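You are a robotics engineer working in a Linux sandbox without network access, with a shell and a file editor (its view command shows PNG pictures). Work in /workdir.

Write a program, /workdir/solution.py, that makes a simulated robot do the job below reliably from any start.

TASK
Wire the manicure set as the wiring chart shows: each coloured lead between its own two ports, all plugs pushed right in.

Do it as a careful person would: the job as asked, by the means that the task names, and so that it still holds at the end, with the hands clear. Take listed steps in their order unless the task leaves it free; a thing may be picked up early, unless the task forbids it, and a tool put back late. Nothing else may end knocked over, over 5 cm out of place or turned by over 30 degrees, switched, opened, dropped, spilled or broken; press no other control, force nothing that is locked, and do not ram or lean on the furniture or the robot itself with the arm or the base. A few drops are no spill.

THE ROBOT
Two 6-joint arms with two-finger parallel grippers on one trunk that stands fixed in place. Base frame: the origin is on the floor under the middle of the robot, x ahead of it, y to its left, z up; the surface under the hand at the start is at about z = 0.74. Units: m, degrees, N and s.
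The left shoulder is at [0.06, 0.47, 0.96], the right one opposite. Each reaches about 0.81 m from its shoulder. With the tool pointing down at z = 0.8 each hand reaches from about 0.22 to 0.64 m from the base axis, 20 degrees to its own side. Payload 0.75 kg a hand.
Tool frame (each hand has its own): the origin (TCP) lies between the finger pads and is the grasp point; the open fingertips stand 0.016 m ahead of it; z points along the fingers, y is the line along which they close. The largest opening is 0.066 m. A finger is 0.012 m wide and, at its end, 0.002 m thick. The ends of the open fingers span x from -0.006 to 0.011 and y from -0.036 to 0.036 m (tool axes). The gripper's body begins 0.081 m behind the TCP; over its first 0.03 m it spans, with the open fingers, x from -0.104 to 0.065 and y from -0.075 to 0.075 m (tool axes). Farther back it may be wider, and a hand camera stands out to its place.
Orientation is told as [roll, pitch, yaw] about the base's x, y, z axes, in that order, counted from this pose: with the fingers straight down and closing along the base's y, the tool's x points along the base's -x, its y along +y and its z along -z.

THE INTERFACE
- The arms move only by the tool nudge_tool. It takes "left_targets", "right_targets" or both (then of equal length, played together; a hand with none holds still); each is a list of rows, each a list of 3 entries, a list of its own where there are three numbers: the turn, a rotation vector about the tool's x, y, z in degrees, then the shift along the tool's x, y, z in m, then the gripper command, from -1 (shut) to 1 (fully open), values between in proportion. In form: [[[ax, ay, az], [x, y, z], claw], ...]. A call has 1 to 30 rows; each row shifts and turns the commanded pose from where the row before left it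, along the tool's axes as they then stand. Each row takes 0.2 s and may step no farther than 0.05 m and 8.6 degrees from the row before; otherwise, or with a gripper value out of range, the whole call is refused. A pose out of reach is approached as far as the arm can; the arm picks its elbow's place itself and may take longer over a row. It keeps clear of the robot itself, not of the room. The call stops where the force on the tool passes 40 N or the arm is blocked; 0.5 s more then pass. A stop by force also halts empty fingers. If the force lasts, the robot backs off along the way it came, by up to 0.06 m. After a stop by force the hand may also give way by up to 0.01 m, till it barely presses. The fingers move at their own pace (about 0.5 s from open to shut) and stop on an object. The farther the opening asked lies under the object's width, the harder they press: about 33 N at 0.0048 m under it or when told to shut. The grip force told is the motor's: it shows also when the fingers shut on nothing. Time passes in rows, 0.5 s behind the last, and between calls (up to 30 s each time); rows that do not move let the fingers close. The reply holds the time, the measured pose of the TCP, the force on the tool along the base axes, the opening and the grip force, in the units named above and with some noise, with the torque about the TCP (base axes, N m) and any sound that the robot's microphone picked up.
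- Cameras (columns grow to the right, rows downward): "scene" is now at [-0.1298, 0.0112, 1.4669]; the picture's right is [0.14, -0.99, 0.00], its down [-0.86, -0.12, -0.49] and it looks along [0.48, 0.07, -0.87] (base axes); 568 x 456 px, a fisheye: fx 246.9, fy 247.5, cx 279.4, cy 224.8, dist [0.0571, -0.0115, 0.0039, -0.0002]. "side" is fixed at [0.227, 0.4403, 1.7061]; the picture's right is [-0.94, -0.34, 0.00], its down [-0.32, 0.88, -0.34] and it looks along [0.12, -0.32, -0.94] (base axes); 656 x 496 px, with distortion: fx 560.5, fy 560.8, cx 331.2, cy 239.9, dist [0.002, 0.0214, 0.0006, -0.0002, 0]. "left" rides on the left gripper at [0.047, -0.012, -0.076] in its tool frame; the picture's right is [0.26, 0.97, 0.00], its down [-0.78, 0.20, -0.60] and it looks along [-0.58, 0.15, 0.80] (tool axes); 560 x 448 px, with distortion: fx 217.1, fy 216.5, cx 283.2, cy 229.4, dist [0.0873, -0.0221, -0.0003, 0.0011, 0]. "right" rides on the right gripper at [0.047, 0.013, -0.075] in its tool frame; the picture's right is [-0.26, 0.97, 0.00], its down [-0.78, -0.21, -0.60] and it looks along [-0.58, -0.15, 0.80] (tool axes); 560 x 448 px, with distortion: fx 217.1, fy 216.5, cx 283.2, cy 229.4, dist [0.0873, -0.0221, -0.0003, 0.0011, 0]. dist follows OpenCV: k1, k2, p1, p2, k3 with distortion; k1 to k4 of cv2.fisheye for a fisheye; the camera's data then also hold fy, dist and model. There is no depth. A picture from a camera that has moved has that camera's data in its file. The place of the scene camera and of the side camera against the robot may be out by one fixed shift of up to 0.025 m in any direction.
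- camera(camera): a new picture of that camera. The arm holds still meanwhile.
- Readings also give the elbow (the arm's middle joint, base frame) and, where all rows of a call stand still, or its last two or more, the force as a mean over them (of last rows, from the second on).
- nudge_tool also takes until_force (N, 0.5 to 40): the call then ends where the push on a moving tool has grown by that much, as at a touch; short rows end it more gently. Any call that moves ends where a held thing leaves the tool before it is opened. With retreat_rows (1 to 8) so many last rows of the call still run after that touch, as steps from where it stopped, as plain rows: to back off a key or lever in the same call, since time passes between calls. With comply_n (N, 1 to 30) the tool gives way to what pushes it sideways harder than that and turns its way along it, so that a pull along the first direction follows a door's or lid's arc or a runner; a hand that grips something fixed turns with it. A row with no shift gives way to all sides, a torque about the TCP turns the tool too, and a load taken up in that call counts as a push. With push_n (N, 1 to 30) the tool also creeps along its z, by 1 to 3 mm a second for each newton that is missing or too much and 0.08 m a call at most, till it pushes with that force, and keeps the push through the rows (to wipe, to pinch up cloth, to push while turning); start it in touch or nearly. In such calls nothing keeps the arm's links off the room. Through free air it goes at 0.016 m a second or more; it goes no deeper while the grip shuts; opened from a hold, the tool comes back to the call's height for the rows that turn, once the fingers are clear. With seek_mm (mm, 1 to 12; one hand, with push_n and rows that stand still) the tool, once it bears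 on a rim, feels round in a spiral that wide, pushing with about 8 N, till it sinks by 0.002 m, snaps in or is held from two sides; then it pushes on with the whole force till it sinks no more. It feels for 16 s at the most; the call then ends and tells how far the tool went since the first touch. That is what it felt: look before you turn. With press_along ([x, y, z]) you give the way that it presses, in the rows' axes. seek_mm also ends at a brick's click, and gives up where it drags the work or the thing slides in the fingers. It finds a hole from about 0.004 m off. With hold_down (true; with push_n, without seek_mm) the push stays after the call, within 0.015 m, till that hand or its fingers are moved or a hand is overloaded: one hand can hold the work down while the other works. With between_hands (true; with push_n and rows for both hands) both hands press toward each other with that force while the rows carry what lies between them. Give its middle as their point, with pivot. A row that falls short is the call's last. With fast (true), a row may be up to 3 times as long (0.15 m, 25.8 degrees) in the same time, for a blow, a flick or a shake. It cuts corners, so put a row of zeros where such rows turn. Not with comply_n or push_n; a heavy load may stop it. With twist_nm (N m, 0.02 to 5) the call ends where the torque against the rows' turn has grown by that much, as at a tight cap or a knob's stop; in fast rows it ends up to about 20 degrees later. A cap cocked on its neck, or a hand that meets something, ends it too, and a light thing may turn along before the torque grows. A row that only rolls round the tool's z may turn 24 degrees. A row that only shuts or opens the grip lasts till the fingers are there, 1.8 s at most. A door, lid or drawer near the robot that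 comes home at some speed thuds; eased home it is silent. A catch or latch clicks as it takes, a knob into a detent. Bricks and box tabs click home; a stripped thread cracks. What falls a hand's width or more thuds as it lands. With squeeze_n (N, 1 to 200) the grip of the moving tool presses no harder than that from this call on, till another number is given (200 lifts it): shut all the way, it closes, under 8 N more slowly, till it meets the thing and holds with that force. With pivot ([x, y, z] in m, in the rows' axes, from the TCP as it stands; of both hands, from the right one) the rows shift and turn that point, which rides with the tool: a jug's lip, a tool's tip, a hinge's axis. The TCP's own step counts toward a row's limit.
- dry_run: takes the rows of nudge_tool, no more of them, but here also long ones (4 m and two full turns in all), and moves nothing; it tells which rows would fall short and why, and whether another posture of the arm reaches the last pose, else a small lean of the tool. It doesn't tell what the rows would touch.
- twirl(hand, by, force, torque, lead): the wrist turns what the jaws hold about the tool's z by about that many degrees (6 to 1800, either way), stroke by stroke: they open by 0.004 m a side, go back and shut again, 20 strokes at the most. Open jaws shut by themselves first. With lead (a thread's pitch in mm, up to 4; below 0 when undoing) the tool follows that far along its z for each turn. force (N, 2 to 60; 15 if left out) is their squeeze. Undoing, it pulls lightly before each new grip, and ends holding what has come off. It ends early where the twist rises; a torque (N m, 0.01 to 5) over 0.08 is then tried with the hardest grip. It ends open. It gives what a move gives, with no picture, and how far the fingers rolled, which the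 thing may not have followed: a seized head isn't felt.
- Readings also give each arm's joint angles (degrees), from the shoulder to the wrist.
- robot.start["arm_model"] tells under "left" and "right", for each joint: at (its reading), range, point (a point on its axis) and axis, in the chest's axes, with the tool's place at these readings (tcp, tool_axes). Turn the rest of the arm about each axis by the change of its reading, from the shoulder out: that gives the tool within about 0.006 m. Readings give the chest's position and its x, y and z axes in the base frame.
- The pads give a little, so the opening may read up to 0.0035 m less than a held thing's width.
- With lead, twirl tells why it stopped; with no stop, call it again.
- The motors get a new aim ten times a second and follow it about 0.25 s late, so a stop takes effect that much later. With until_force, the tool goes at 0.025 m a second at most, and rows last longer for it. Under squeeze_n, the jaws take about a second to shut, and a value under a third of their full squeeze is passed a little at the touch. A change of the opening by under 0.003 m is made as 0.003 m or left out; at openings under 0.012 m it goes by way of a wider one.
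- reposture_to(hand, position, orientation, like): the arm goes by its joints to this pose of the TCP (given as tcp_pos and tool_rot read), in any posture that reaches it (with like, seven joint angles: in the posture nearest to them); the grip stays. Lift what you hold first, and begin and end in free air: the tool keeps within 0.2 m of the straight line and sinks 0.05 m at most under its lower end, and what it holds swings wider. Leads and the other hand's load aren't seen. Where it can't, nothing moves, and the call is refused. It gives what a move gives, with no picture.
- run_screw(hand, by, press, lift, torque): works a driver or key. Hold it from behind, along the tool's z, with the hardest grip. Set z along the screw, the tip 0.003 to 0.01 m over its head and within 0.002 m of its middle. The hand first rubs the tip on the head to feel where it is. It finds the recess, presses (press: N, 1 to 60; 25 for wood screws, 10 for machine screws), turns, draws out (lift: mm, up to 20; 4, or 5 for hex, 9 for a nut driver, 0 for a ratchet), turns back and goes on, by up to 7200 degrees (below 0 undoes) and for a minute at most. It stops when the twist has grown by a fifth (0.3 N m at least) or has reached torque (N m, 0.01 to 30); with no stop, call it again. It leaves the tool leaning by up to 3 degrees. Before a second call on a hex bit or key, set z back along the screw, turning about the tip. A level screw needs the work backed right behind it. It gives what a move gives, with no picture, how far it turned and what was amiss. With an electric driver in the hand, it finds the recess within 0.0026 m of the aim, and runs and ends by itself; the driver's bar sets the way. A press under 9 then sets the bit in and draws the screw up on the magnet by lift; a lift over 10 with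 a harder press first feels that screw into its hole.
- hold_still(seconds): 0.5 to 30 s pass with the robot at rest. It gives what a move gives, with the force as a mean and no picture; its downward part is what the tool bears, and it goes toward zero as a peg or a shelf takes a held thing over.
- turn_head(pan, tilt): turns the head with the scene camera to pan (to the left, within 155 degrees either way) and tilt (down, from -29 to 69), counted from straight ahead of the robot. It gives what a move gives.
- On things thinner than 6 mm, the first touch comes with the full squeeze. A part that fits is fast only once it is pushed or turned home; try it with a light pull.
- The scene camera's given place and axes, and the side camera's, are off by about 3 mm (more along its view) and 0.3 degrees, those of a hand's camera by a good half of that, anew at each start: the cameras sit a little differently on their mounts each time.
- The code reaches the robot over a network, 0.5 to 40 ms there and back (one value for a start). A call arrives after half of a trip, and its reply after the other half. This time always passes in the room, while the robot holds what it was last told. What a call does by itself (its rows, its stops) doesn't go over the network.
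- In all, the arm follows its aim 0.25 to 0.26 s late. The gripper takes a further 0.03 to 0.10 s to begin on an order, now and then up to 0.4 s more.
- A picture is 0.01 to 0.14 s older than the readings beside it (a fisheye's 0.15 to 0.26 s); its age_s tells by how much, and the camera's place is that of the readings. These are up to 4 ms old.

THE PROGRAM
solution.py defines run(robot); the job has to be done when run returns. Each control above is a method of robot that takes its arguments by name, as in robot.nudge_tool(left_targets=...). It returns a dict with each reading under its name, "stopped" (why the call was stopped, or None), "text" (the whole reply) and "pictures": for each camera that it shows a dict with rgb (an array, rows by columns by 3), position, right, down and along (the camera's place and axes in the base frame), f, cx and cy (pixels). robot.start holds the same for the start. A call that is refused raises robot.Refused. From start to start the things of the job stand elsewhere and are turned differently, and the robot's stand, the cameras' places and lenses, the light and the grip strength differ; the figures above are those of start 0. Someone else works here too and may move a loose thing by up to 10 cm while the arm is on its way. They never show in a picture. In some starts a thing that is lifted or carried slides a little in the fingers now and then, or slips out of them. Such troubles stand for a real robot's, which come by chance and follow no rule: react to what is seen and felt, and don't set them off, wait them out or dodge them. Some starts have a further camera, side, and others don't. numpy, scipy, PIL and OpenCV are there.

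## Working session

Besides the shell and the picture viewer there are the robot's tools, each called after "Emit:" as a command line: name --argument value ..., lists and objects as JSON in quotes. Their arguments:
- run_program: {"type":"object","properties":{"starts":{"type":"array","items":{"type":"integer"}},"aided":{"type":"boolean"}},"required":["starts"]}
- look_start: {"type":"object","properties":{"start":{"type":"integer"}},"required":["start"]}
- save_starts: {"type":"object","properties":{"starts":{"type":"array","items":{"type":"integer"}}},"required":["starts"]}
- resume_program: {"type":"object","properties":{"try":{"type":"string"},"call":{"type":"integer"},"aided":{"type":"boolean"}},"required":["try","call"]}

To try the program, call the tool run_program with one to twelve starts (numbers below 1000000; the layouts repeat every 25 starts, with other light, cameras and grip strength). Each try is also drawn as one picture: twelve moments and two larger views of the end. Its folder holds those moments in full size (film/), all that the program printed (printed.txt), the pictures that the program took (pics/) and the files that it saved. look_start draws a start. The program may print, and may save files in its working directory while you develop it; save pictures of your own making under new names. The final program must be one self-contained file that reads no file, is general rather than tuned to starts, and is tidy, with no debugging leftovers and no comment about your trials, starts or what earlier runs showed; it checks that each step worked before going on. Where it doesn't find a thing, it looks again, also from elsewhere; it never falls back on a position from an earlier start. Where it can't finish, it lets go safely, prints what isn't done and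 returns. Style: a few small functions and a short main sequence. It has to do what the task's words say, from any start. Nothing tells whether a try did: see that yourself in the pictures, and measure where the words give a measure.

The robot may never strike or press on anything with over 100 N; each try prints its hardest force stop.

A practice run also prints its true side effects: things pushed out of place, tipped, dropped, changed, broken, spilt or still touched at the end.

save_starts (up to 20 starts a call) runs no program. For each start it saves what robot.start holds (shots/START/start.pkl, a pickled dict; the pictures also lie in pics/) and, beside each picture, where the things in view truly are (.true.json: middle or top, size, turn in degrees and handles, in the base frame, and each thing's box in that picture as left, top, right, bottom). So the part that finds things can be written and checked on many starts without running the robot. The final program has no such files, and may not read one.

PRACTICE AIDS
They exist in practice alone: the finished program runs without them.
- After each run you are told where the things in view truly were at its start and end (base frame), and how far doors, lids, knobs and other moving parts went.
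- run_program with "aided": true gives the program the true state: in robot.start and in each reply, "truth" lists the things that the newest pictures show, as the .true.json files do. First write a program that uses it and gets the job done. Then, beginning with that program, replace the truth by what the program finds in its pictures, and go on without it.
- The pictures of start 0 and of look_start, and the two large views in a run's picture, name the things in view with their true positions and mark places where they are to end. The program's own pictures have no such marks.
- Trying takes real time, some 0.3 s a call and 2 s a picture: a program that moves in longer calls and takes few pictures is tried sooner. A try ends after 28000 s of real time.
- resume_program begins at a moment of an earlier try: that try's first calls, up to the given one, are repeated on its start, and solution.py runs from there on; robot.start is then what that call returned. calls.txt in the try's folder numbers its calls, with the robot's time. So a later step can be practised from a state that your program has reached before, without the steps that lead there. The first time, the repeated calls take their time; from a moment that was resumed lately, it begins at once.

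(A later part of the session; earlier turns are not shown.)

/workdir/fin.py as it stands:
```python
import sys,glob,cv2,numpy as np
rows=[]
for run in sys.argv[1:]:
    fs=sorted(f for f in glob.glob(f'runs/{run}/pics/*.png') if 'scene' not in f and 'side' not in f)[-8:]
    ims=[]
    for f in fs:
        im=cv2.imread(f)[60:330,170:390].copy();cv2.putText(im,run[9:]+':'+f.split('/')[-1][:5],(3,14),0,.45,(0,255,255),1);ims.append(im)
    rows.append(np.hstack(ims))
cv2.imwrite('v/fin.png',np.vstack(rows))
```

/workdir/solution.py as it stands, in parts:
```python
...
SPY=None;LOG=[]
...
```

Emit:
resume_program --try "039_start138" --call 330 --aided true

```text
start 138: the program ran to its end; ended at 805 s after 301 calls; force stops 8, the hardest at 40 N; side effects: none; picture: runs/040_start138/film.png
truly, at the start (base frame, m): yellow lead middle [0.286, 0.385, 0.726]; yellow plug middle [0.453, 0.511, 0.747], turned -105.0 degrees; yellow plug middle [0.361, 0.188, 0.747], turned -104.0 degrees; blue lead middle [0.365, 0.341, 0.743]; blue plug middle [0.421, 0.44, 0.747], turned -67.0 degrees; blue plug middle [0.475, 0.311, 0.747], turned -67.0 degrees; green lead middle [0.369, 0.039, 0.743]; green plug middle [0.436, 0.128, 0.747], turned -64.0 degrees; green plug middle [0.484, 0.03, 0.747], turned -67.0 degrees; red lead middle [0.388, -0.082, 0.743]; red plug middle [0.502, -0.084, 0.747], turned -121.0 degrees; red plug middle [0.445, -0.178, 0.747], turned -121.0 degrees; dust extractor middle [0.653, 0.383, 0.784], turned -89.0 degrees; drill control middle [0.655, -0.035, 0.79], turned -90.0 degrees; power hub middle [0.644, 0.167, 0.783], turned -95.0 degrees; handpiece dock middle [0.617, -0.175, 0.848], turned -90.0 degrees
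truly, at the end (base frame, m): yellow lead middle [0.431, 0.351, 0.754]; yellow plug middle [0.561, 0.543, 0.78], turned -77.0 degrees; yellow plug middle [0.558, 0.177, 0.78], turned -96.0 degrees; blue lead middle [0.474, 0.293, 0.761]; blue plug middle [0.565, 0.346, 0.78], turned -89.0 degrees; blue plug middle [0.564, 0.236, 0.78], turned -95.0 degrees; green lead middle [0.469, -0.128, 0.76]; green plug middle [0.567, -0.075, 0.78], turned -90.0 degrees; green plug middle [0.566, -0.18, 0.78], turned -88.0 degrees; red lead middle [0.463, 0.059, 0.758]; red plug middle [0.552, 0.117, 0.78], turned -96.0 degrees; red plug middle [0.566, 0.004, 0.78], turned -85.0 degrees; nail lamp middle [0.637, 0.612, 0.816], turned -77.0 degrees; dust extractor middle [0.654, 0.383, 0.784], turned -88.0 degrees
All plugs are in.
cpu 77 tries 10
```

Emit:
resume_program --try "039_start136" --call 329 --aided true

```text
start 136: the program ran to its end; ended at 742 s after 300 calls; force stops 7, the hardest at 40 N; side effects: none; picture: runs/041_start136/film.png
truly, at the start (base frame, m): yellow lead middle [0.241, 0.175, 0.72]; yellow plug middle [0.369, 0.337, 0.747], turned -91.0 degrees; yellow plug middle [0.359, 0.005, 0.747], turned -92.0 degrees; blue lead middle [0.297, 0.128, 0.743]; blue plug middle [0.368, 0.218, 0.747], turned -76.0 degrees; blue plug middle [0.401, 0.082, 0.747], turned -76.0 degrees; green lead middle [0.35, -0.062, 0.743]; green plug middle [0.449, 0.002, 0.747], turned -91.0 degrees; green plug middle [0.448, -0.108, 0.747], turned -91.0 degrees; red lead middle [0.333, -0.255, 0.743]; red plug middle [0.437, -0.21, 0.747], turned -96.0 degrees; red plug middle [0.426, -0.319, 0.747], turned -96.0 degrees; dust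 extractor middle [0.571, 0.231, 0.784], turned -85.0 degrees; drill control middle [0.596, -0.178, 0.79], turned -89.0 degrees; power hub middle [0.595, 0.02, 0.783], turned -87.0 degrees; handpiece dock middle [0.581, -0.335, 0.848], turned -97.0 degrees
truly, at the end (base frame, m): yellow lead middle [0.391, 0.195, 0.754]; yellow plug middle [0.517, 0.385, 0.78], turned -90.0 degrees; yellow plug middle [0.511, 0.014, 0.78], turned -87.0 degrees; blue lead middle [0.419, 0.121, 0.762]; blue plug middle [0.511, 0.185, 0.78], turned -81.0 degrees; blue plug middle [0.507, 0.074, 0.78], turned -86.0 degrees; green lead middle [0.411, -0.276, 0.76]; green plug middle [0.516, -0.221, 0.78], turned -90.0 degrees; red lead middle [0.418, -0.092, 0.76]; red plug middle [0.515, -0.046, 0.78], turned -87.0 degrees; red plug middle [0.515, -0.142, 0.78], turned -88.0 degrees; nail lamp middle [0.606, 0.435, 0.816], turned -90.0 degrees; handpiece dock middle [0.589, -0.337, 0.848], turned -97.0 degrees
All plugs are in.
cpu 71 tries 10
```

```bash
cd /workdir && for r in 040_start138 041_start136; do echo == $r; awk '/^PORT M/{p=1} /^PORT [0-7]/{p=0} p' runs/$r/dev.txt | cut -c1-130 | head -30; done
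```

```text
== 040_start138
PORT M HANDP call 90 pic 34
 scanned
 sight 39 [478.0 -251.8 747.2] yaw 3 pitch -1 moved [28.0 8.2 0.2] s0.73
 sight 40 [504.8 -271.4 745.7] yaw 51 pitch -1 moved [26.8 -19.6 -1.5] s0.68
 sight 41 [505.2 -266.9 746.3] yaw 51 pitch -0 moved [0.3 4.4 0.6] s0.74
 crowded
 took 43 right tilt 18 0.0126 [-2.1 -1.7 -0.8] [0.7 -1.0] s0.70 off [2.0 -1.3 4.7]
   ! 129 ['stopped in row 2 (right hand): the force on the tool passed its limit ']
 laid right [514.8 -405.9 758.9]
 scanned
PORT M DRILL call 165 pic 56
 sight 57 [570.4 -328.4 745.5] yaw -21 pitch -0 moved [10.4 9.6 -1.5] s0.82
 took 59 right tilt 24 0.0126 [-1.9 -3.3 -1.4] [1.6 0.3] s0.76 off [0.6 -5.8 5.8]
 laid right [423.3 109.6 759.9]
== 041_start136
PORT M HANDP call 92 pic 34
 scanned
 sight 39 [463.8 -417.4 757.7] yaw -16 pitch 1 moved [-7.9 -1.3 10.4] s0.63
 crowded
 took 41 right tilt 12 0.0128 [-2.7 -0.5 -1.0] [2.9 0.1] s0.58 off [6.2 -4.4 5.9]
   ! 125 ['stopped in row 3 (right hand): the force on the tool passed its limit ']
 laid right [464.2 -459.5 759.4]
 scanned
PORT M DRILL call 164 pic 55
 sight 56 [468.9 -455.5 745.3] yaw 6 pitch -1 moved [8.9 8.5 -1.7] s0.79
   ! 173 ['stopped in row 2 (right hand): the force on the tool passed its limit ']
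 took 58 right tilt 12 0.0128 [2.9 -1.5 -2.0] [1.2 -0.5] s0.79 off [-3.5 0.4 5.5]
 laid right [468.9 -30.5 760.4]
```

```bash
cd /workdir && cat src/*.py > solution.py && python -c "import solution" && cp solution.py solution_v11.py && cp -r src src_v11 && grep -c "SPY\|pickle" solution.py
```

```text
0
```

Emit:
run_program --starts '[146,147,148,149,150,151,152,153,154,155,156,157]' --aided false

```text
start 146: the program ran to its end; ended at 513 s after 468 calls; force stops 7, the hardest at 40 N; side effects: none; picture: runs/042_start146/film.png
truly, at the start (base frame, m): yellow lead middle [0.315, 0.147, 0.743]; yellow plug middle [0.423, 0.303, 0.747], turned -84.0 degrees; yellow plug middle [0.458, -0.035, 0.747], turned -84.0 degrees; blue lead middle [0.34, 0.276, 0.743]; blue plug middle [0.433, 0.341, 0.747], turned -93.0 degrees; blue plug middle [0.426, 0.201, 0.747], turned -93.0 degrees; green lead middle [0.29, 0.025, 0.743]; green plug middle [0.395, 0.069, 0.747], turned -96.0 degrees; green plug middle [0.383, -0.04, 0.747], turned -96.0 degrees; red lead middle [0.254, -0.178, 0.742]; red plug middle [0.345, -0.111, 0.747], turned -82.0 degrees; red plug middle [0.359, -0.219, 0.747], turned -82.0 degrees; dust extractor middle [0.605, 0.275, 0.784], turned -90.0 degrees; nail lamp middle [0.596, 0.481, 0.816], turned -90.0 degrees; drill control middle [0.583, -0.136, 0.79], turned -85.0 degrees; power hub middle [0.592, 0.07, 0.783], turned -82.0 degrees
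truly, at the end (base frame, m): yellow lead middle [0.391, 0.257, 0.753]; yellow plug middle [0.515, 0.428, 0.78], turned -88.0 degrees; yellow plug middle [0.508, 0.061, 0.78], turned -84.0 degrees; blue lead middle [0.421, 0.178, 0.761]; blue plug middle [0.517, 0.239, 0.78], turned -90.0 degrees; blue plug middle [0.502, 0.121, 0.78], turned -84.0 degrees; green lead middle [0.401, -0.238, 0.76]; green plug middle [0.499, -0.183, 0.78], turned -86.0 degrees; green plug middle [0.496, -0.297, 0.78], turned -98.0 degrees; red lead middle [0.407, -0.052, 0.76]; red plug middle [0.514, 0.0, 0.78], turned -81.0 degrees; red plug middle [0.492, -0.103, 0.78], turned -85.0 degrees; nail lamp middle [0.602, 0.481, 0.816], turned -87.0 degrees; handpiece dock middle [0.584, -0.308, 0.848], turned -97.0 degrees; dust extractor middle [0.606, 0.275, 0.784], turned -90.0 degrees
All plugs are in.

start 147: the program ran to its end; ended at 710 s after 602 calls; force stops 20, the hardest at 40 N; side effects: none; picture: runs/042_start147/film.png
truly, at the start (base frame, m): yellow lead middle [0.39, 0.36, 0.742]; yellow plug middle [0.535, 0.203, 0.747], turned -84.0 degrees; blue lead middle [0.408, 0.348, 0.743]; blue plug middle [0.516, 0.386, 0.747], turned -108.0 degrees; blue plug middle [0.472, 0.253, 0.747], turned -108.0 degrees; green lead middle [0.375, 0.109, 0.743]; green plug middle [0.468, 0.173, 0.747], turned -84.0 degrees; green plug middle [0.479, 0.064, 0.747], turned -84.0 degrees; red lead middle [0.312, -0.071, 0.743]; red plug middle [0.42, -0.038, 0.747], turned -102.0 degrees; red plug middle [0.397, -0.145, 0.747], turned -102.0 degrees; drill control middle [0.619, -0.042, 0.79], turned -97.0 degrees; dust extractor middle [0.639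, 0.378, 0.784], turned -94.0 degrees; power hub middle [0.655, 0.165, 0.783], turned -90.0 degrees; handpiece dock middle [0.655, -0.18, 0.848], turned -90.0 degrees
truly, at the end (base frame, m): yellow lead middle [0.441, 0.344, 0.753]; yellow plug middle [0.567, 0.165, 0.78], turned -90.0 degrees; blue lead middle [0.47, 0.284, 0.761]; blue plug middle [0.55, 0.348, 0.779], turned -93.0 degrees; blue plug middle [0.567, 0.225, 0.78], turned -90.0 degrees; green lead middle [0.469, -0.137, 0.76]; green plug middle [0.567, -0.094, 0.78], turned -89.0 degrees; green plug middle [0.567, -0.18, 0.78], turned -90.0 degrees; red lead middle [0.469, 0.04, 0.763]; red plug middle [0.567, 0.105, 0.78], turned -90.0 degrees; red plug middle [0.566, -0.015, 0.78], turned -87.0 degrees; dust extractor middle [0.641, 0.378, 0.784], turned -93.0 degrees; nail lamp middle [0.647, 0.596, 0.816], turned -84.0 degrees
Trouble: the red plug sits badly in the fingers
All plugs are in.

start 148: the program ran to its end; ended at 528 s after 497 calls; force stops 8, the hardest at 44 N; side effects: none; picture: runs/042_start148/film.png
truly, at the start (base frame, m): yellow lead middle [0.289, 0.203, 0.742]; yellow plug middle [0.4, 0.385, 0.747], turned -84.0 degrees; yellow plug middle [0.435, 0.047, 0.747], turned -84.0 degrees; blue lead middle [0.34, 0.197, 0.743]; blue plug middle [0.413, 0.285, 0.747], turned -77.0 degrees; blue plug middle [0.444, 0.148, 0.747], turned -77.0 degrees; green lead middle [0.314, -0.136, 0.744]; green plug middle [0.372, -0.039, 0.747], turned -61.0 degrees; green plug middle [0.429, -0.136, 0.747], turned -61.0 degrees; red lead middle [0.287, -0.117, 0.744]; red plug middle [0.395, -0.085, 0.747], turned -101.0 degrees; red plug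 middle [0.372, -0.191, 0.747], turned -104.0 degrees; power hub middle [0.581, 0.015, 0.783], turned -93.0 degrees; drill control middle [0.594, -0.186, 0.79], turned -88.0 degrees; dust extractor middle [0.571, 0.22, 0.784], turned -94.0 degrees; handpiece dock middle [0.575, -0.341, 0.848], turned -103.0 degrees
truly, at the end (base frame, m): yellow lead middle [0.375, 0.193, 0.753]; yellow plug middle [0.512, 0.372, 0.78], turned -84.0 degrees; yellow plug middle [0.495, 0.018, 0.78], turned -92.0 degrees; blue lead middle [0.416, 0.135, 0.762]; blue plug middle [0.497, 0.078, 0.78], turned -92.0 degrees; green lead middle [0.418, -0.271, 0.76]; green plug middle [0.517, -0.223, 0.78], turned -91.0 degrees; red lead middle [0.409, -0.096, 0.76]; red plug middle [0.493, -0.042, 0.78], turned -92.0 degrees; red plug middle [0.517, -0.144, 0.78], turned -88.0 degrees; nail lamp middle [0.595, 0.432, 0.816], turned -83.0 degrees; handpiece dock middle [0.6, -0.351, 0.848], turned -100.0 degrees
All plugs are in.

start 149: the program ran to its end; ended at 505 s after 469 calls; force stops 9, the hardest at 40 N; side effects: none; picture: runs/042_start149/film.png
truly, at the start (base frame, m): yellow lead middle [0.3, 0.26, 0.742]; yellow plug middle [0.398, 0.449, 0.747], turned -80.0 degrees; yellow plug middle [0.454, 0.114, 0.747], turned -81.0 degrees; blue lead middle [0.26, 0.217, 0.745]; blue plug middle [0.345, 0.304, 0.747], turned -75.0 degrees; blue plug middle [0.353, 0.164, 0.747], turned -79.0 degrees; green lead middle [0.314, -0.021, 0.743]; green plug middle [0.407, 0.044, 0.747], turned -84.0 degrees; green plug middle [0.419, -0.065, 0.747], turned -84.0 degrees; red lead middle [0.356, -0.241, 0.743]; red plug middle [0.408, -0.141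, 0.747], turned -56.0 degrees; red plug middle [0.469, -0.232, 0.747], turned -56.0 degrees; dust extractor middle [0.605, 0.325, 0.784], turned -90.0 degrees; nail lamp middle [0.605, 0.535, 0.816], turned -90.0 degrees; drill control middle [0.601, -0.077, 0.79], turned -89.0 degrees; power hub middle [0.605, 0.115, 0.783], turned -90.0 degrees
truly, at the end (base frame, m): yellow lead middle [0.393, 0.297, 0.753]; yellow plug middle [0.517, 0.485, 0.78], turned -90.0 degrees; yellow plug middle [0.517, 0.115, 0.78], turned -90.0 degrees; blue lead middle [0.427, 0.231, 0.763]; blue plug middle [0.517, 0.289, 0.78], turned -90.0 degrees; blue plug middle [0.517, 0.175, 0.78], turned -90.0 degrees; green lead middle [0.418, -0.162, 0.76]; green plug middle [0.516, -0.116, 0.78], turned -90.0 degrees; green plug middle [0.512, -0.225, 0.78], turned -102.0 degrees; red lead middle [0.419, 0.009, 0.759]; red plug middle [0.517, 0.055, 0.78], turned -90.0 degrees; red plug middle [0.516, -0.037, 0.78], turned -88.0 degrees; nail lamp middle [0.606, 0.535, 0.816], turned -90.0 degrees; dust extractor middle [0.606, 0.325, 0.784], turned -90.0 degrees
All plugs are in.

start 150: the program ran to its end; ended at 491 s after 472 calls; force stops 5, the hardest at 40 N; side effects: none; picture: runs/042_start150/film.png
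truly, at the start (base frame, m): yellow lead middle [0.272, 0.302, 0.742]; yellow plug middle [0.393, 0.478, 0.747], turned -87.0 degrees; yellow plug middle [0.41, 0.139, 0.747], turned -87.0 degrees; blue lead middle [0.311, 0.393, 0.743]; blue plug middle [0.425, 0.401, 0.747], turned -124.0 degrees; blue plug middle [0.348, 0.285, 0.747], turned -124.0 degrees; green lead middle [0.311, 0.019, 0.743]; green plug middle [0.417, 0.061, 0.747], turned -97.0 degrees; green plug middle [0.402, -0.048, 0.747], turned -97.0 degrees; red lead middle [0.284, -0.07, 0.744]; red plug middle [0.371, 0.008, 0.747], turned -75.0 degrees; red plug middle [0.389, -0.104, 0.747], turned -75.0 degrees; drill control middle [0.534, -0.078, 0.79], turned -89.0 degrees; power hub middle [0.545, 0.121, 0.783], turned -90.0 degrees; handpiece dock middle [0.53, -0.226, 0.848], turned -86.0 degrees; dust extractor middle [0.554, 0.336, 0.784], turned -89.0 degrees
truly, at the end (base frame, m): yellow lead middle [0.341, 0.3, 0.753]; yellow plug middle [0.467, 0.485, 0.78], turned -90.0 degrees; yellow plug middle [0.463, 0.118, 0.78], turned -88.0 degrees; blue lead middle [0.373, 0.238, 0.764]; blue plug middle [0.466, 0.3, 0.78], turned -89.0 degrees; blue plug middle [0.46, 0.177, 0.78], turned -87.0 degrees; green lead middle [0.36, -0.172, 0.759]; green plug middle [0.466, -0.119, 0.78], turned -93.0 degrees; green plug middle [0.445, -0.233, 0.78], turned -86.0 degrees; red lead middle [0.369, 0.007, 0.759]; red plug middle [0.465, 0.058, 0.78], turned -88.0 degrees; red plug middle [0.467, -0.04, 0.78], turned -89.0 degrees; nail lamp middle [0.556, 0.535, 0.816], turned -90.0 degrees; dust extractor middle [0.555, 0.336, 0.784], turned -89.0 degrees; handpiece dock middle [0.534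, -0.226, 0.848], turned -86.0 degrees
All plugs are in.

start 151: the program ran to its end; ended at 529 s after 514 calls; force stops 8, the hardest at 52 N; side effects: none; picture: runs/042_start151/film.png
truly, at the start (base frame, m): yellow lead middle [0.269, 0.27, 0.741]; yellow plug middle [0.392, 0.443, 0.747], turned -88.0 degrees; yellow plug middle [0.405, 0.104, 0.747], turned -88.0 degrees; blue lead middle [0.329, 0.296, 0.743]; blue plug middle [0.443, 0.306, 0.747], turned -123.0 degrees; blue plug middle [0.368, 0.188, 0.747], turned -123.0 degrees; green lead middle [0.328, -0.067, 0.743]; green plug middle [0.41, 0.006, 0.747], turned -80.0 degrees; green plug middle [0.44, -0.097, 0.747], turned -79.0 degrees; red lead middle [0.331, -0.071, 0.744]; red plug middle [0.452, -0.039, 0.747], turned -100.0 degrees; red plug middle [0.399, -0.154, 0.747], turned -105.0 degrees; dust extractor middle [0.605, 0.275, 0.784], turned -90.0 degrees; nail lamp middle [0.598, 0.478, 0.816], turned -86.0 degrees; power hub middle [0.573, 0.067, 0.783], turned -87.0 degrees; drill control middle [0.6, -0.136, 0.79], turned -91.0 degrees
truly, at the end (base frame, m): yellow lead middle [0.379, 0.235, 0.752]; yellow plug middle [0.514, 0.422, 0.779], turned -87.0 degrees; yellow plug middle [0.494, 0.059, 0.78], turned -85.0 degrees; blue lead middle [0.413, 0.18, 0.763]; blue plug middle [0.517, 0.239, 0.78], turned -90.0 degrees; blue plug middle [0.488, 0.118, 0.78], turned -84.0 degrees; green lead middle [0.404, -0.212, 0.759]; green plug middle [0.517, -0.176, 0.78], turned -91.0 degrees; green plug middle [0.484, -0.274, 0.78], turned -97.0 degrees; red lead middle [0.411, -0.052, 0.76]; red plug middle [0.499, 0.0, 0.78], turned -87.0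 degrees; red plug middle [0.517, -0.097, 0.78], turned -89.0 degrees; nail lamp middle [0.599, 0.478, 0.816], turned -86.0 degrees; handpiece dock middle [0.572, -0.284, 0.848], turned -97.0 degrees; dust extractor middle [0.606, 0.275, 0.784], turned -90.0 degrees
Trouble: the yellow plug sits badly in the fingers
All plugs are in.

start 152: the program ran to its end; ended at 662 s after 595 calls; force stops 11, the hardest at 40 N; side effects: none; picture: runs/042_start152/film.png
truly, at the start (base frame, m): yellow lead middle [0.301, 0.222, 0.742]; yellow plug middle [0.39, 0.416, 0.747], turned -78.0 degrees; yellow plug middle [0.464, 0.084, 0.747], turned -78.0 degrees; blue lead middle [0.373, 0.244, 0.743]; blue plug middle [0.461, 0.318, 0.747], turned -88.0 degrees; blue plug middle [0.466, 0.178, 0.747], turned -88.0 degrees; green lead middle [0.294, 0.085, 0.744]; green plug middle [0.396, 0.134, 0.747], turned -93.0 degrees; green plug middle [0.39, 0.025, 0.747], turned -93.0 degrees; red lead middle [0.345, -0.146, 0.743]; red plug middle [0.42, -0.061, 0.747], turned -70.0 degrees; red plug middle [0.457, -0.165, 0.747], turned -70.0 degrees; dust extractor middle [0.589, 0.273, 0.784], turned -85.0 degrees; nail lamp middle [0.605, 0.485, 0.816], turned -90.0 degrees; drill control middle [0.605, -0.135, 0.79], turned -90.0 degrees; power hub middle [0.605, 0.065, 0.783], turned -90.0 degrees
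truly, at the end (base frame, m): yellow lead middle [0.404, 0.217, 0.753]; yellow plug middle [0.517, 0.435, 0.78], turned -90.0 degrees; yellow plug middle [0.515, 0.063, 0.78], turned -89.0 degrees; blue lead middle [0.423, 0.172, 0.761]; blue plug middle [0.512, 0.231, 0.78], turned -84.0 degrees; blue plug middle [0.514, 0.123, 0.78], turned -89.0 degrees; green lead middle [0.419, -0.219, 0.759]; green plug middle [0.517, -0.175, 0.78], turned -90.0 degrees; green plug middle [0.514, -0.277, 0.78], turned -94.0 degrees; red lead middle [0.427, -0.017, 0.766]; red plug middle [0.515, 0.004, 0.78], turned -92.0 degrees; red plug middle [0.517, -0.095, 0.78], turned -90.0 degrees; nail lamp middle [0.606, 0.485, 0.816], turned -90.0 degrees; dust extractor middle [0.598, 0.275, 0.784], turned -84.0 degrees; handpiece dock middle [0.603, -0.284, 0.848], turned -94.0 degrees
Trouble: the fingers did not close on the green plug
All plugs are in.

start 153: the program ran to its end; ended at 798 s after 839 calls; force stops 24, the hardest at 51 N; side effects: none; picture: runs/042_start153/film.png
truly, at the start (base frame, m): yellow lead middle [0.281, 0.339, 0.742]; yellow plug middle [0.451, 0.467, 0.747], turned -106.0 degrees; yellow plug middle [0.359, 0.14, 0.747], turned -106.0 degrees; blue lead middle [0.343, 0.363, 0.743]; blue plug middle [0.454, 0.391, 0.747], turned -113.0 degrees; blue plug middle [0.399, 0.263, 0.747], turned -113.0 degrees; green lead middle [0.345, 0.077, 0.743]; green plug middle [0.457, 0.091, 0.747], turned -112.0 degrees; green plug middle [0.417, -0.011, 0.747], turned -112.0 degrees; red lead middle [0.311, -0.068, 0.743]; red plug middle [0.424, -0.071, 0.747], turned -120.0 degrees; red plug middle [0.369, -0.165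, 0.747], turned -120.0 degrees; drill control middle [0.595, -0.085, 0.79], turned -96.0 degrees; dust extractor middle [0.59, 0.316, 0.784], turned -87.0 degrees; power hub middle [0.597, 0.11, 0.783], turned -88.0 degrees; handpiece dock middle [0.576, -0.23, 0.848], turned -92.0 degrees
truly, at the end (base frame, m): yellow lead middle [0.391, 0.29, 0.753]; yellow plug middle [0.513, 0.482, 0.779], turned -85.0 degrees; yellow plug middle [0.517, 0.109, 0.78], turned -90.0 degrees; blue lead middle [0.425, 0.215, 0.761]; blue plug middle [0.513, 0.274, 0.78], turned -84.0 degrees; blue plug middle [0.516, 0.169, 0.78], turned -89.0 degrees; green lead middle [0.402, -0.164, 0.759]; green plug middle [0.506, -0.116, 0.78], turned -96.0 degrees; green plug middle [0.49, -0.228, 0.78], turned -91.0 degrees; red lead middle [0.418, 0.011, 0.759]; red plug middle [0.516, 0.05, 0.78], turned -94.0 degrees; red plug middle [0.514, -0.038, 0.78], turned -93.0 degrees; nail lamp middle [0.598, 0.539, 0.816], turned -85.0 degrees; dust extractor middle [0.599, 0.317, 0.784], turned -85.0 degrees; handpiece dock middle [0.58, -0.23, 0.848], turned -91.0 degrees
Trouble: the blue plug sits badly in the fingers
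Trouble: the blue plug would not go in
Trouble: the yellow plug sits badly in the fingers
All plugs are in.

start 154: the program ran to its end; ended at 522 s after 477 calls; force stops 10, the hardest at 54 N; side effects: none; picture: runs/042_start154/film.png
truly, at the start (base frame, m): yellow lead middle [0.26, 0.302, 0.742]; yellow plug middle [0.352, 0.496, 0.747], turned -78.0 degrees; yellow plug middle [0.424, 0.164, 0.747], turned -78.0 degrees; blue lead middle [0.231, 0.232, 0.746]; blue plug middle [0.284, 0.341, 0.747], turned -58.0 degrees; blue plug middle [0.336, 0.213, 0.747], turned -58.0 degrees; green lead middle [0.29, 0.035, 0.743]; green plug middle [0.398, 0.071, 0.747], turned -100.0 degrees; green plug middle [0.378, -0.037, 0.747], turned -100.0 degrees; red lead middle [0.276, -0.097, 0.743]; red plug middle [0.389, -0.107, 0.747], turned -124.0 degrees; red plug middle [0.327, -0.198, 0.747], turned -124.0 degrees; drill control middle [0.54, -0.092, 0.79], turned -91.0 degrees; power hub middle [0.555, 0.115, 0.783], turned -90.0 degrees; dust extractor middle [0.555, 0.325, 0.784], turned -90.0 degrees; nail lamp middle [0.549, 0.523, 0.816], turned -91.0 degrees
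truly, at the end (base frame, m): yellow lead middle [0.34, 0.29, 0.753]; yellow plug middle [0.466, 0.473, 0.78], turned -90.0 degrees; yellow plug middle [0.467, 0.115, 0.78], turned -90.0 degrees; blue lead middle [0.377, 0.231, 0.761]; blue plug middle [0.466, 0.289, 0.779], turned -90.0 degrees; blue plug middle [0.467, 0.175, 0.78], turned -90.0 degrees; green lead middle [0.37, -0.185, 0.76]; green plug middle [0.466, -0.131, 0.78], turned -93.0 degrees; green plug middle [0.467, -0.244, 0.78], turned -91.0 degrees; red lead middle [0.37, 0.0, 0.76]; red plug middle [0.467, 0.054, 0.78], turned -90.0 degrees; red plug middle [0.467, -0.052, 0.78], turned -89.0 degrees; nail lamp middle [0.555, 0.523, 0.816], turned -89.0 degrees; dust extractor middle [0.556, 0.325, 0.784], turned -90.0 degrees; handpiece dock middle [0.556, -0.244, 0.848], turned -90.0 degrees
All plugs are in.

start 155: the program ran to its end; ended at 614 s after 557 calls; force stops 12, the hardest at 46 N; side effects: none; picture: runs/042_start155/film.png
truly, at the start (base frame, m): yellow lead middle [0.319, 0.223, 0.742]; yellow plug middle [0.417, 0.412, 0.747], turned -80.0 degrees; yellow plug middle [0.475, 0.078, 0.747], turned -81.0 degrees; blue lead middle [0.334, 0.205, 0.743]; blue plug middle [0.421, 0.28, 0.747], turned -87.0 degrees; blue plug middle [0.428, 0.14, 0.747], turned -87.0 degrees; green lead middle [0.338, 0.011, 0.744]; green plug middle [0.45, 0.024, 0.747], turned -110.0 degrees; green plug middle [0.412, -0.072, 0.747], turned -110.0 degrees; red lead middle [0.308, -0.249, 0.743]; red plug middle [0.418, -0.222, 0.747], turned -106.0 degrees; red plug middle [0.388, -0.328, 0.747], turned -106.0 degrees; drill control middle [0.565, -0.182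, 0.79], turned -88.0 degrees; dust extractor middle [0.575, 0.218, 0.784], turned -84.0 degrees
truly, at the end (base frame, m): yellow lead middle [0.372, 0.199, 0.753]; yellow plug middle [0.479, 0.388, 0.78], turned -95.0 degrees; yellow plug middle [0.51, 0.015, 0.78], turned -93.0 degrees; blue lead middle [0.421, 0.12, 0.762]; blue plug middle [0.511, 0.177, 0.78], turned -82.0 degrees; blue plug middle [0.511, 0.074, 0.78], turned -91.0 degrees; green lead middle [0.409, -0.26, 0.759]; green plug middle [0.506, -0.217, 0.78], turned -96.0 degrees; green plug middle [0.506, -0.319, 0.78], turned -96.0 degrees; red lead middle [0.415, -0.088, 0.76]; red plug middle [0.51, -0.046, 0.78], turned -90.0 degrees; red plug middle [0.514, -0.138, 0.78], turned -94.0 degrees; nail lamp middle [0.572, 0.431, 0.816], turned -94.0 degrees; handpiece dock middle [0.595, -0.327, 0.848], turned -95.0 degrees; dust extractor middle [0.594, 0.225, 0.784], turned -81.0 degrees
Trouble: an end of the red lead is not on the table
All plugs are in.

start 156: the program ran to its end; ended at 500 s after 478 calls; force stops 12, the hardest at 48 N; side effects: none; picture: runs/042_start156/film.png
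truly, at the start (base frame, m): yellow lead middle [0.263, 0.21, 0.74]; yellow plug middle [0.354, 0.402, 0.747], turned -78.0 degrees; yellow plug middle [0.425, 0.07, 0.747], turned -78.0 degrees; blue lead middle [0.328, 0.197, 0.743]; blue plug middle [0.372, 0.303, 0.747], turned -60.0 degrees; blue plug middle [0.441, 0.181, 0.747], turned -60.0 degrees; green lead middle [0.326, -0.14, 0.743]; green plug middle [0.377, -0.039, 0.747], turned -56.0 degrees; green plug middle [0.439, -0.13, 0.747], turned -56.0 degrees; red lead middle [0.358, -0.328, 0.743]; red plug middle [0.443, -0.253, 0.747], turned -78.0 degrees; red plug middle [0.466, -0.361, 0.747], turned -78.0 degrees; drill control middle [0.572, -0.188, 0.79], turned -90.0 degrees; power hub middle [0.574, 0.009, 0.783], turned -90.0 degrees; handpiece dock middle [0.602, -0.329, 0.848], turned -90.0 degrees; dust extractor middle [0.584, 0.207, 0.784], turned -92.0 degrees
truly, at the end (base frame, m): yellow lead middle [0.37, 0.2, 0.753]; yellow plug middle [0.496, 0.387, 0.78], turned -96.0 degrees; yellow plug middle [0.485, 0.009, 0.78], turned -90.0 degrees; blue lead middle [0.411, 0.128, 0.762]; blue plug middle [0.516, 0.177, 0.78], turned -90.0 degrees; blue plug middle [0.485, 0.069, 0.78], turned -90.0 degrees; green lead middle [0.418, -0.28, 0.759]; green plug middle [0.514, -0.231, 0.78], turned -92.0 degrees; green plug middle [0.516, -0.328, 0.78], turned -90.0 degrees; red lead middle [0.405, -0.108, 0.76]; red plug middle [0.485, -0.051, 0.78], turned -90.0 degrees; red plug middle [0.516, -0.152, 0.78], turned -90.0 degrees; nail lamp middle [0.59, 0.427, 0.816], turned -96.0 degrees; handpiece dock middle [0.606, -0.328, 0.848], turned -90.0 degrees
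All plugs are in.

start 157: the program ran to its end; ended at 638 s after 625 calls; force stops 21, the hardest at 40 N; side effects: none; picture: runs/042_start157/film.png
truly, at the start (base frame, m): yellow lead middle [0.33, 0.311, 0.742]; yellow plug middle [0.431, 0.499, 0.747], turned -81.0 degrees; yellow plug middle [0.483, 0.163, 0.747], turned -81.0 degrees; blue lead middle [0.38, 0.339, 0.743]; blue plug middle [0.491, 0.367, 0.747], turned -113.0 degrees; blue plug middle [0.435, 0.239, 0.747], turned -113.0 degrees; green lead middle [0.405, 0.055, 0.743]; green plug middle [0.508, 0.102, 0.747], turned -94.0 degrees; green plug middle [0.5, -0.008, 0.747], turned -94.0 degrees; red lead middle [0.397, -0.132, 0.743]; red plug middle [0.503, -0.09, 0.747], turned -97.0 degrees; red plug middle [0.489, -0.199, 0.747], turned -97.0 degrees; drill control middle [0.632, -0.036, 0.79], turned -85.0 degrees; power hub middle [0.634, 0.157, 0.783], turned -91.0 degrees; handpiece dock middle [0.641, -0.193, 0.848], turned -92.0 degrees
truly, at the end (base frame, m): yellow lead middle [0.43, 0.341, 0.753]; yellow plug middle [0.562, 0.527, 0.78], turned -83.0 degrees; yellow plug middle [0.547, 0.156, 0.78], turned -90.0 degrees; blue lead middle [0.467, 0.277, 0.761]; blue plug middle [0.566, 0.333, 0.78], turned -89.0 degrees; blue plug middle [0.547, 0.216, 0.78], turned -90.0 degrees; green lead middle [0.467, -0.132, 0.759]; green plug middle [0.566, -0.078, 0.78], turned -91.0 degrees; green plug middle [0.56, -0.195, 0.78], turned -92.0 degrees; red lead middle [0.46, 0.045, 0.759]; red plug middle [0.547, 0.097, 0.78], turned -92.0 degrees; red plug middle [0.566, 0.001, 0.78], turned -85.0 degrees; nail lamp middle [0.644, 0.588, 0.816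], turned -83.0 degrees; dust extractor middle [0.654, 0.369, 0.784], turned -89.0 degrees
Trouble: the red plug would not go in
All plugs are in.
```

```bash
cd /workdir && cmp solution.py solution_v11.py && echo same && wc solution.py && python fin.py 042_start147 042_start148 042_start153 042_start152
```

```text
same
 1330  8743 67528 solution.py
```

View /workdir/v/fin.png

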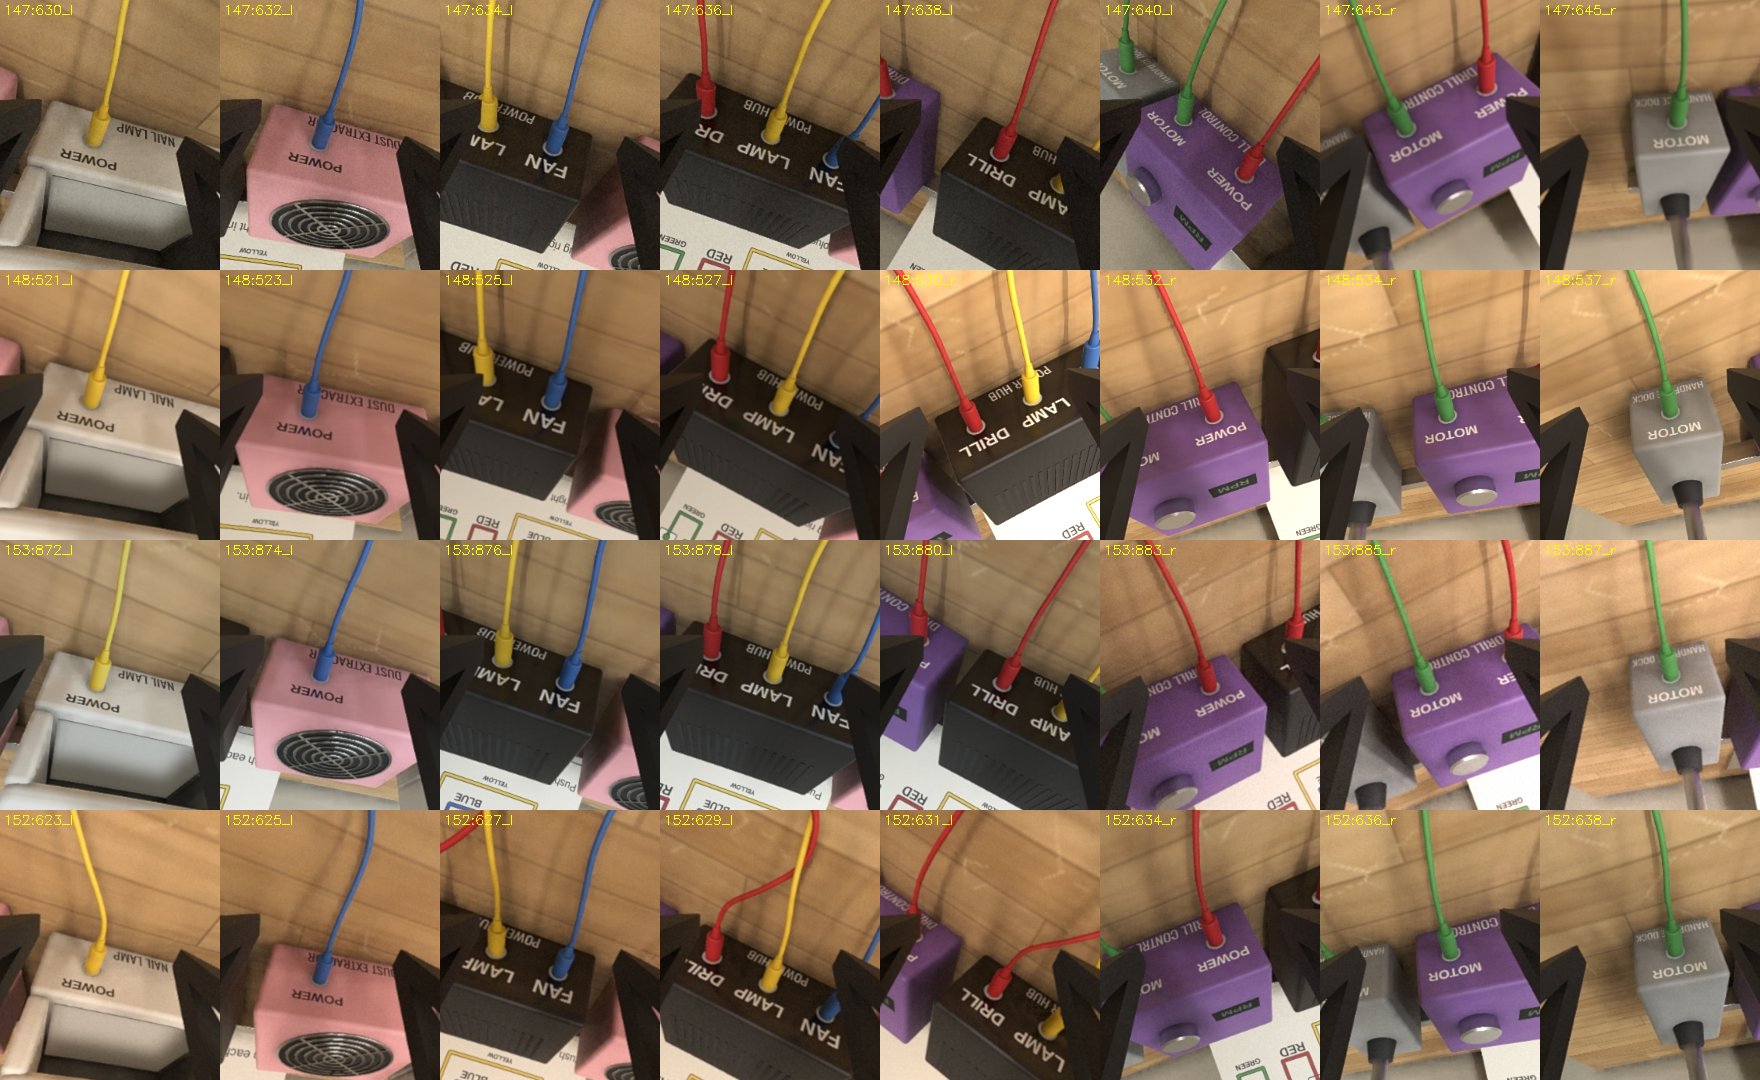

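```bash
cd /workdir && ls | head -80; cat pl.py; for s in 147 151 152 153 155 157; do d=$(ls -d */042_start$s 2>/dev/null || ls -d 042_start$s); echo "== $d"; cat $d/printed.txt | head -30; done
```

```text
__pycache__
all25.py
brief.py
crop.py
dev_cam.py
dev_err.py
dev_fit.py
dev_fit2.py
dev_fit3.py
dev_head.py
dev_inject.py
dev_kin.py
dev_load.py
dev_tail.py
dev_tmpl.py
dev_tmpl2.py
ed.py
exp.py
exp_cal.py
exp_ins.py
exp_seek.py
fin.py
fitlag.py
lagplot.py
land.py
land2.py
land3.py
lib.py
lib0.py
marks.pkl
mk.sh
mki.sh
mont.py
mv.py
o1.txt
o2.txt
pics
pitch.pkl
pl.py
rep.py
rows.pkl
runs
scn.pkl
shots
show.py
sight16.pkl
solution.py
solution_v10.py
solution_v11.py
solution_v9.py
src
src_v1
src_v10
src_v11
src_v2
src_v3
src_v4
src_v5
src_v6
src_v7
src_v8
src_v9
start0
t1.py
t10.py
t11.py
t12.py
t13.py
t14.py
t15.py
t16.py
t17.py
t18.py
t19.py
t2.py
t20.py
t21.py
t22.py
t23.py
t24.py
import sys,glob
run=sys.argv[1];a,b=map(float,sys.argv[2:4])
cams=[l.split() for l in open(f'runs/{run}/calls.txt') if 'camera' in l]
fs=sorted((f for f in glob.glob(f'runs/{run}/pics/*.png') if not f.split('/')[-1].startswith('000')),key=lambda f:int(f.split('/')[-1].split('_')[0]))
print(len(cams),len(fs))
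print(' '.join(f"{f.split('/')[-1].split('_')[0]}{f.split('_')[-1][0]}"+(f"(c{c[0]},{float(c[1]):.0f}s)" if 'scene' in f else '') for c,f in zip(cams,fs) if a<float(c[1])<b))
== runs/042_start147
Trouble: the red plug sits badly in the fingers
All plugs are in.
== runs/042_start151
Trouble: the yellow plug sits badly in the fingers
All plugs are in.
== runs/042_start152
Trouble: the fingers did not close on the green plug
All plugs are in.
== runs/042_start153
Trouble: the blue plug sits badly in the fingers
Trouble: the blue plug would not go in
Trouble: the yellow plug sits badly in the fingers
All plugs are in.
== runs/042_start155
Trouble: an end of the red lead is not on the table
All plugs are in.
== runs/042_start157
Trouble: the red plug would not go in
All plugs are in.
```

```bash
cd /workdir && cat crop.py; cat mont.py; grep -n "sits badly\|did not close\|would not go in\|not found on the table" solution.py
```

```text
import sys,glob,cv2,numpy as np
ims=[]
for a in sys.argv[1:]:
    run,ks=a.split(':')
    for k in ks.split(','):
        for f in glob.glob(f'runs/{run}/pics/{int(k):03d}_*.png'):
            im=cv2.imread(f)
            im=cv2.resize(im[110:290,300:480],(300,300),interpolation=cv2.INTER_CUBIC) if 'scene' in f else im[0:300,140:440].copy()
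            cv2.putText(im,run[9:]+':'+k,(3,14),0,.5,(0,255,255),1);ims.append(im)
while len(ims)%6: ims.append(0*ims[0])
cv2.imwrite('v/m.png',np.vstack([np.hstack(ims[i:i+6]) for i in range(0,len(ims),6)]))
import sys,glob,cv2,numpy as np
ims=[]
for a in sys.argv[1:]:
    run,ks=a.split(':')
    for k in ks.split(','):
        for f in glob.glob(f'runs/{run}/pics/{int(k):03d}_*.png'):
            im=cv2.resize(cv2.imread(f),(560,448));cv2.putText(im,run[9:]+':'+k,(3,20),0,.7,(0,255,255),2);ims.append(im)
while len(ims)%3: ims.append(0*ims[0])
cv2.imwrite('v/m.png',np.vstack([np.hstack(ims[i:i+3]) for i in range(0,len(ims),3)]))
916:        raise Trouble(f"the fingers did not close on the {colour} plug")
1045:            raise Trouble(f"the {self.colour} plug sits badly in the fingers")
1156:        raise Trouble(f"the {self.colour} plug would not go in")
```

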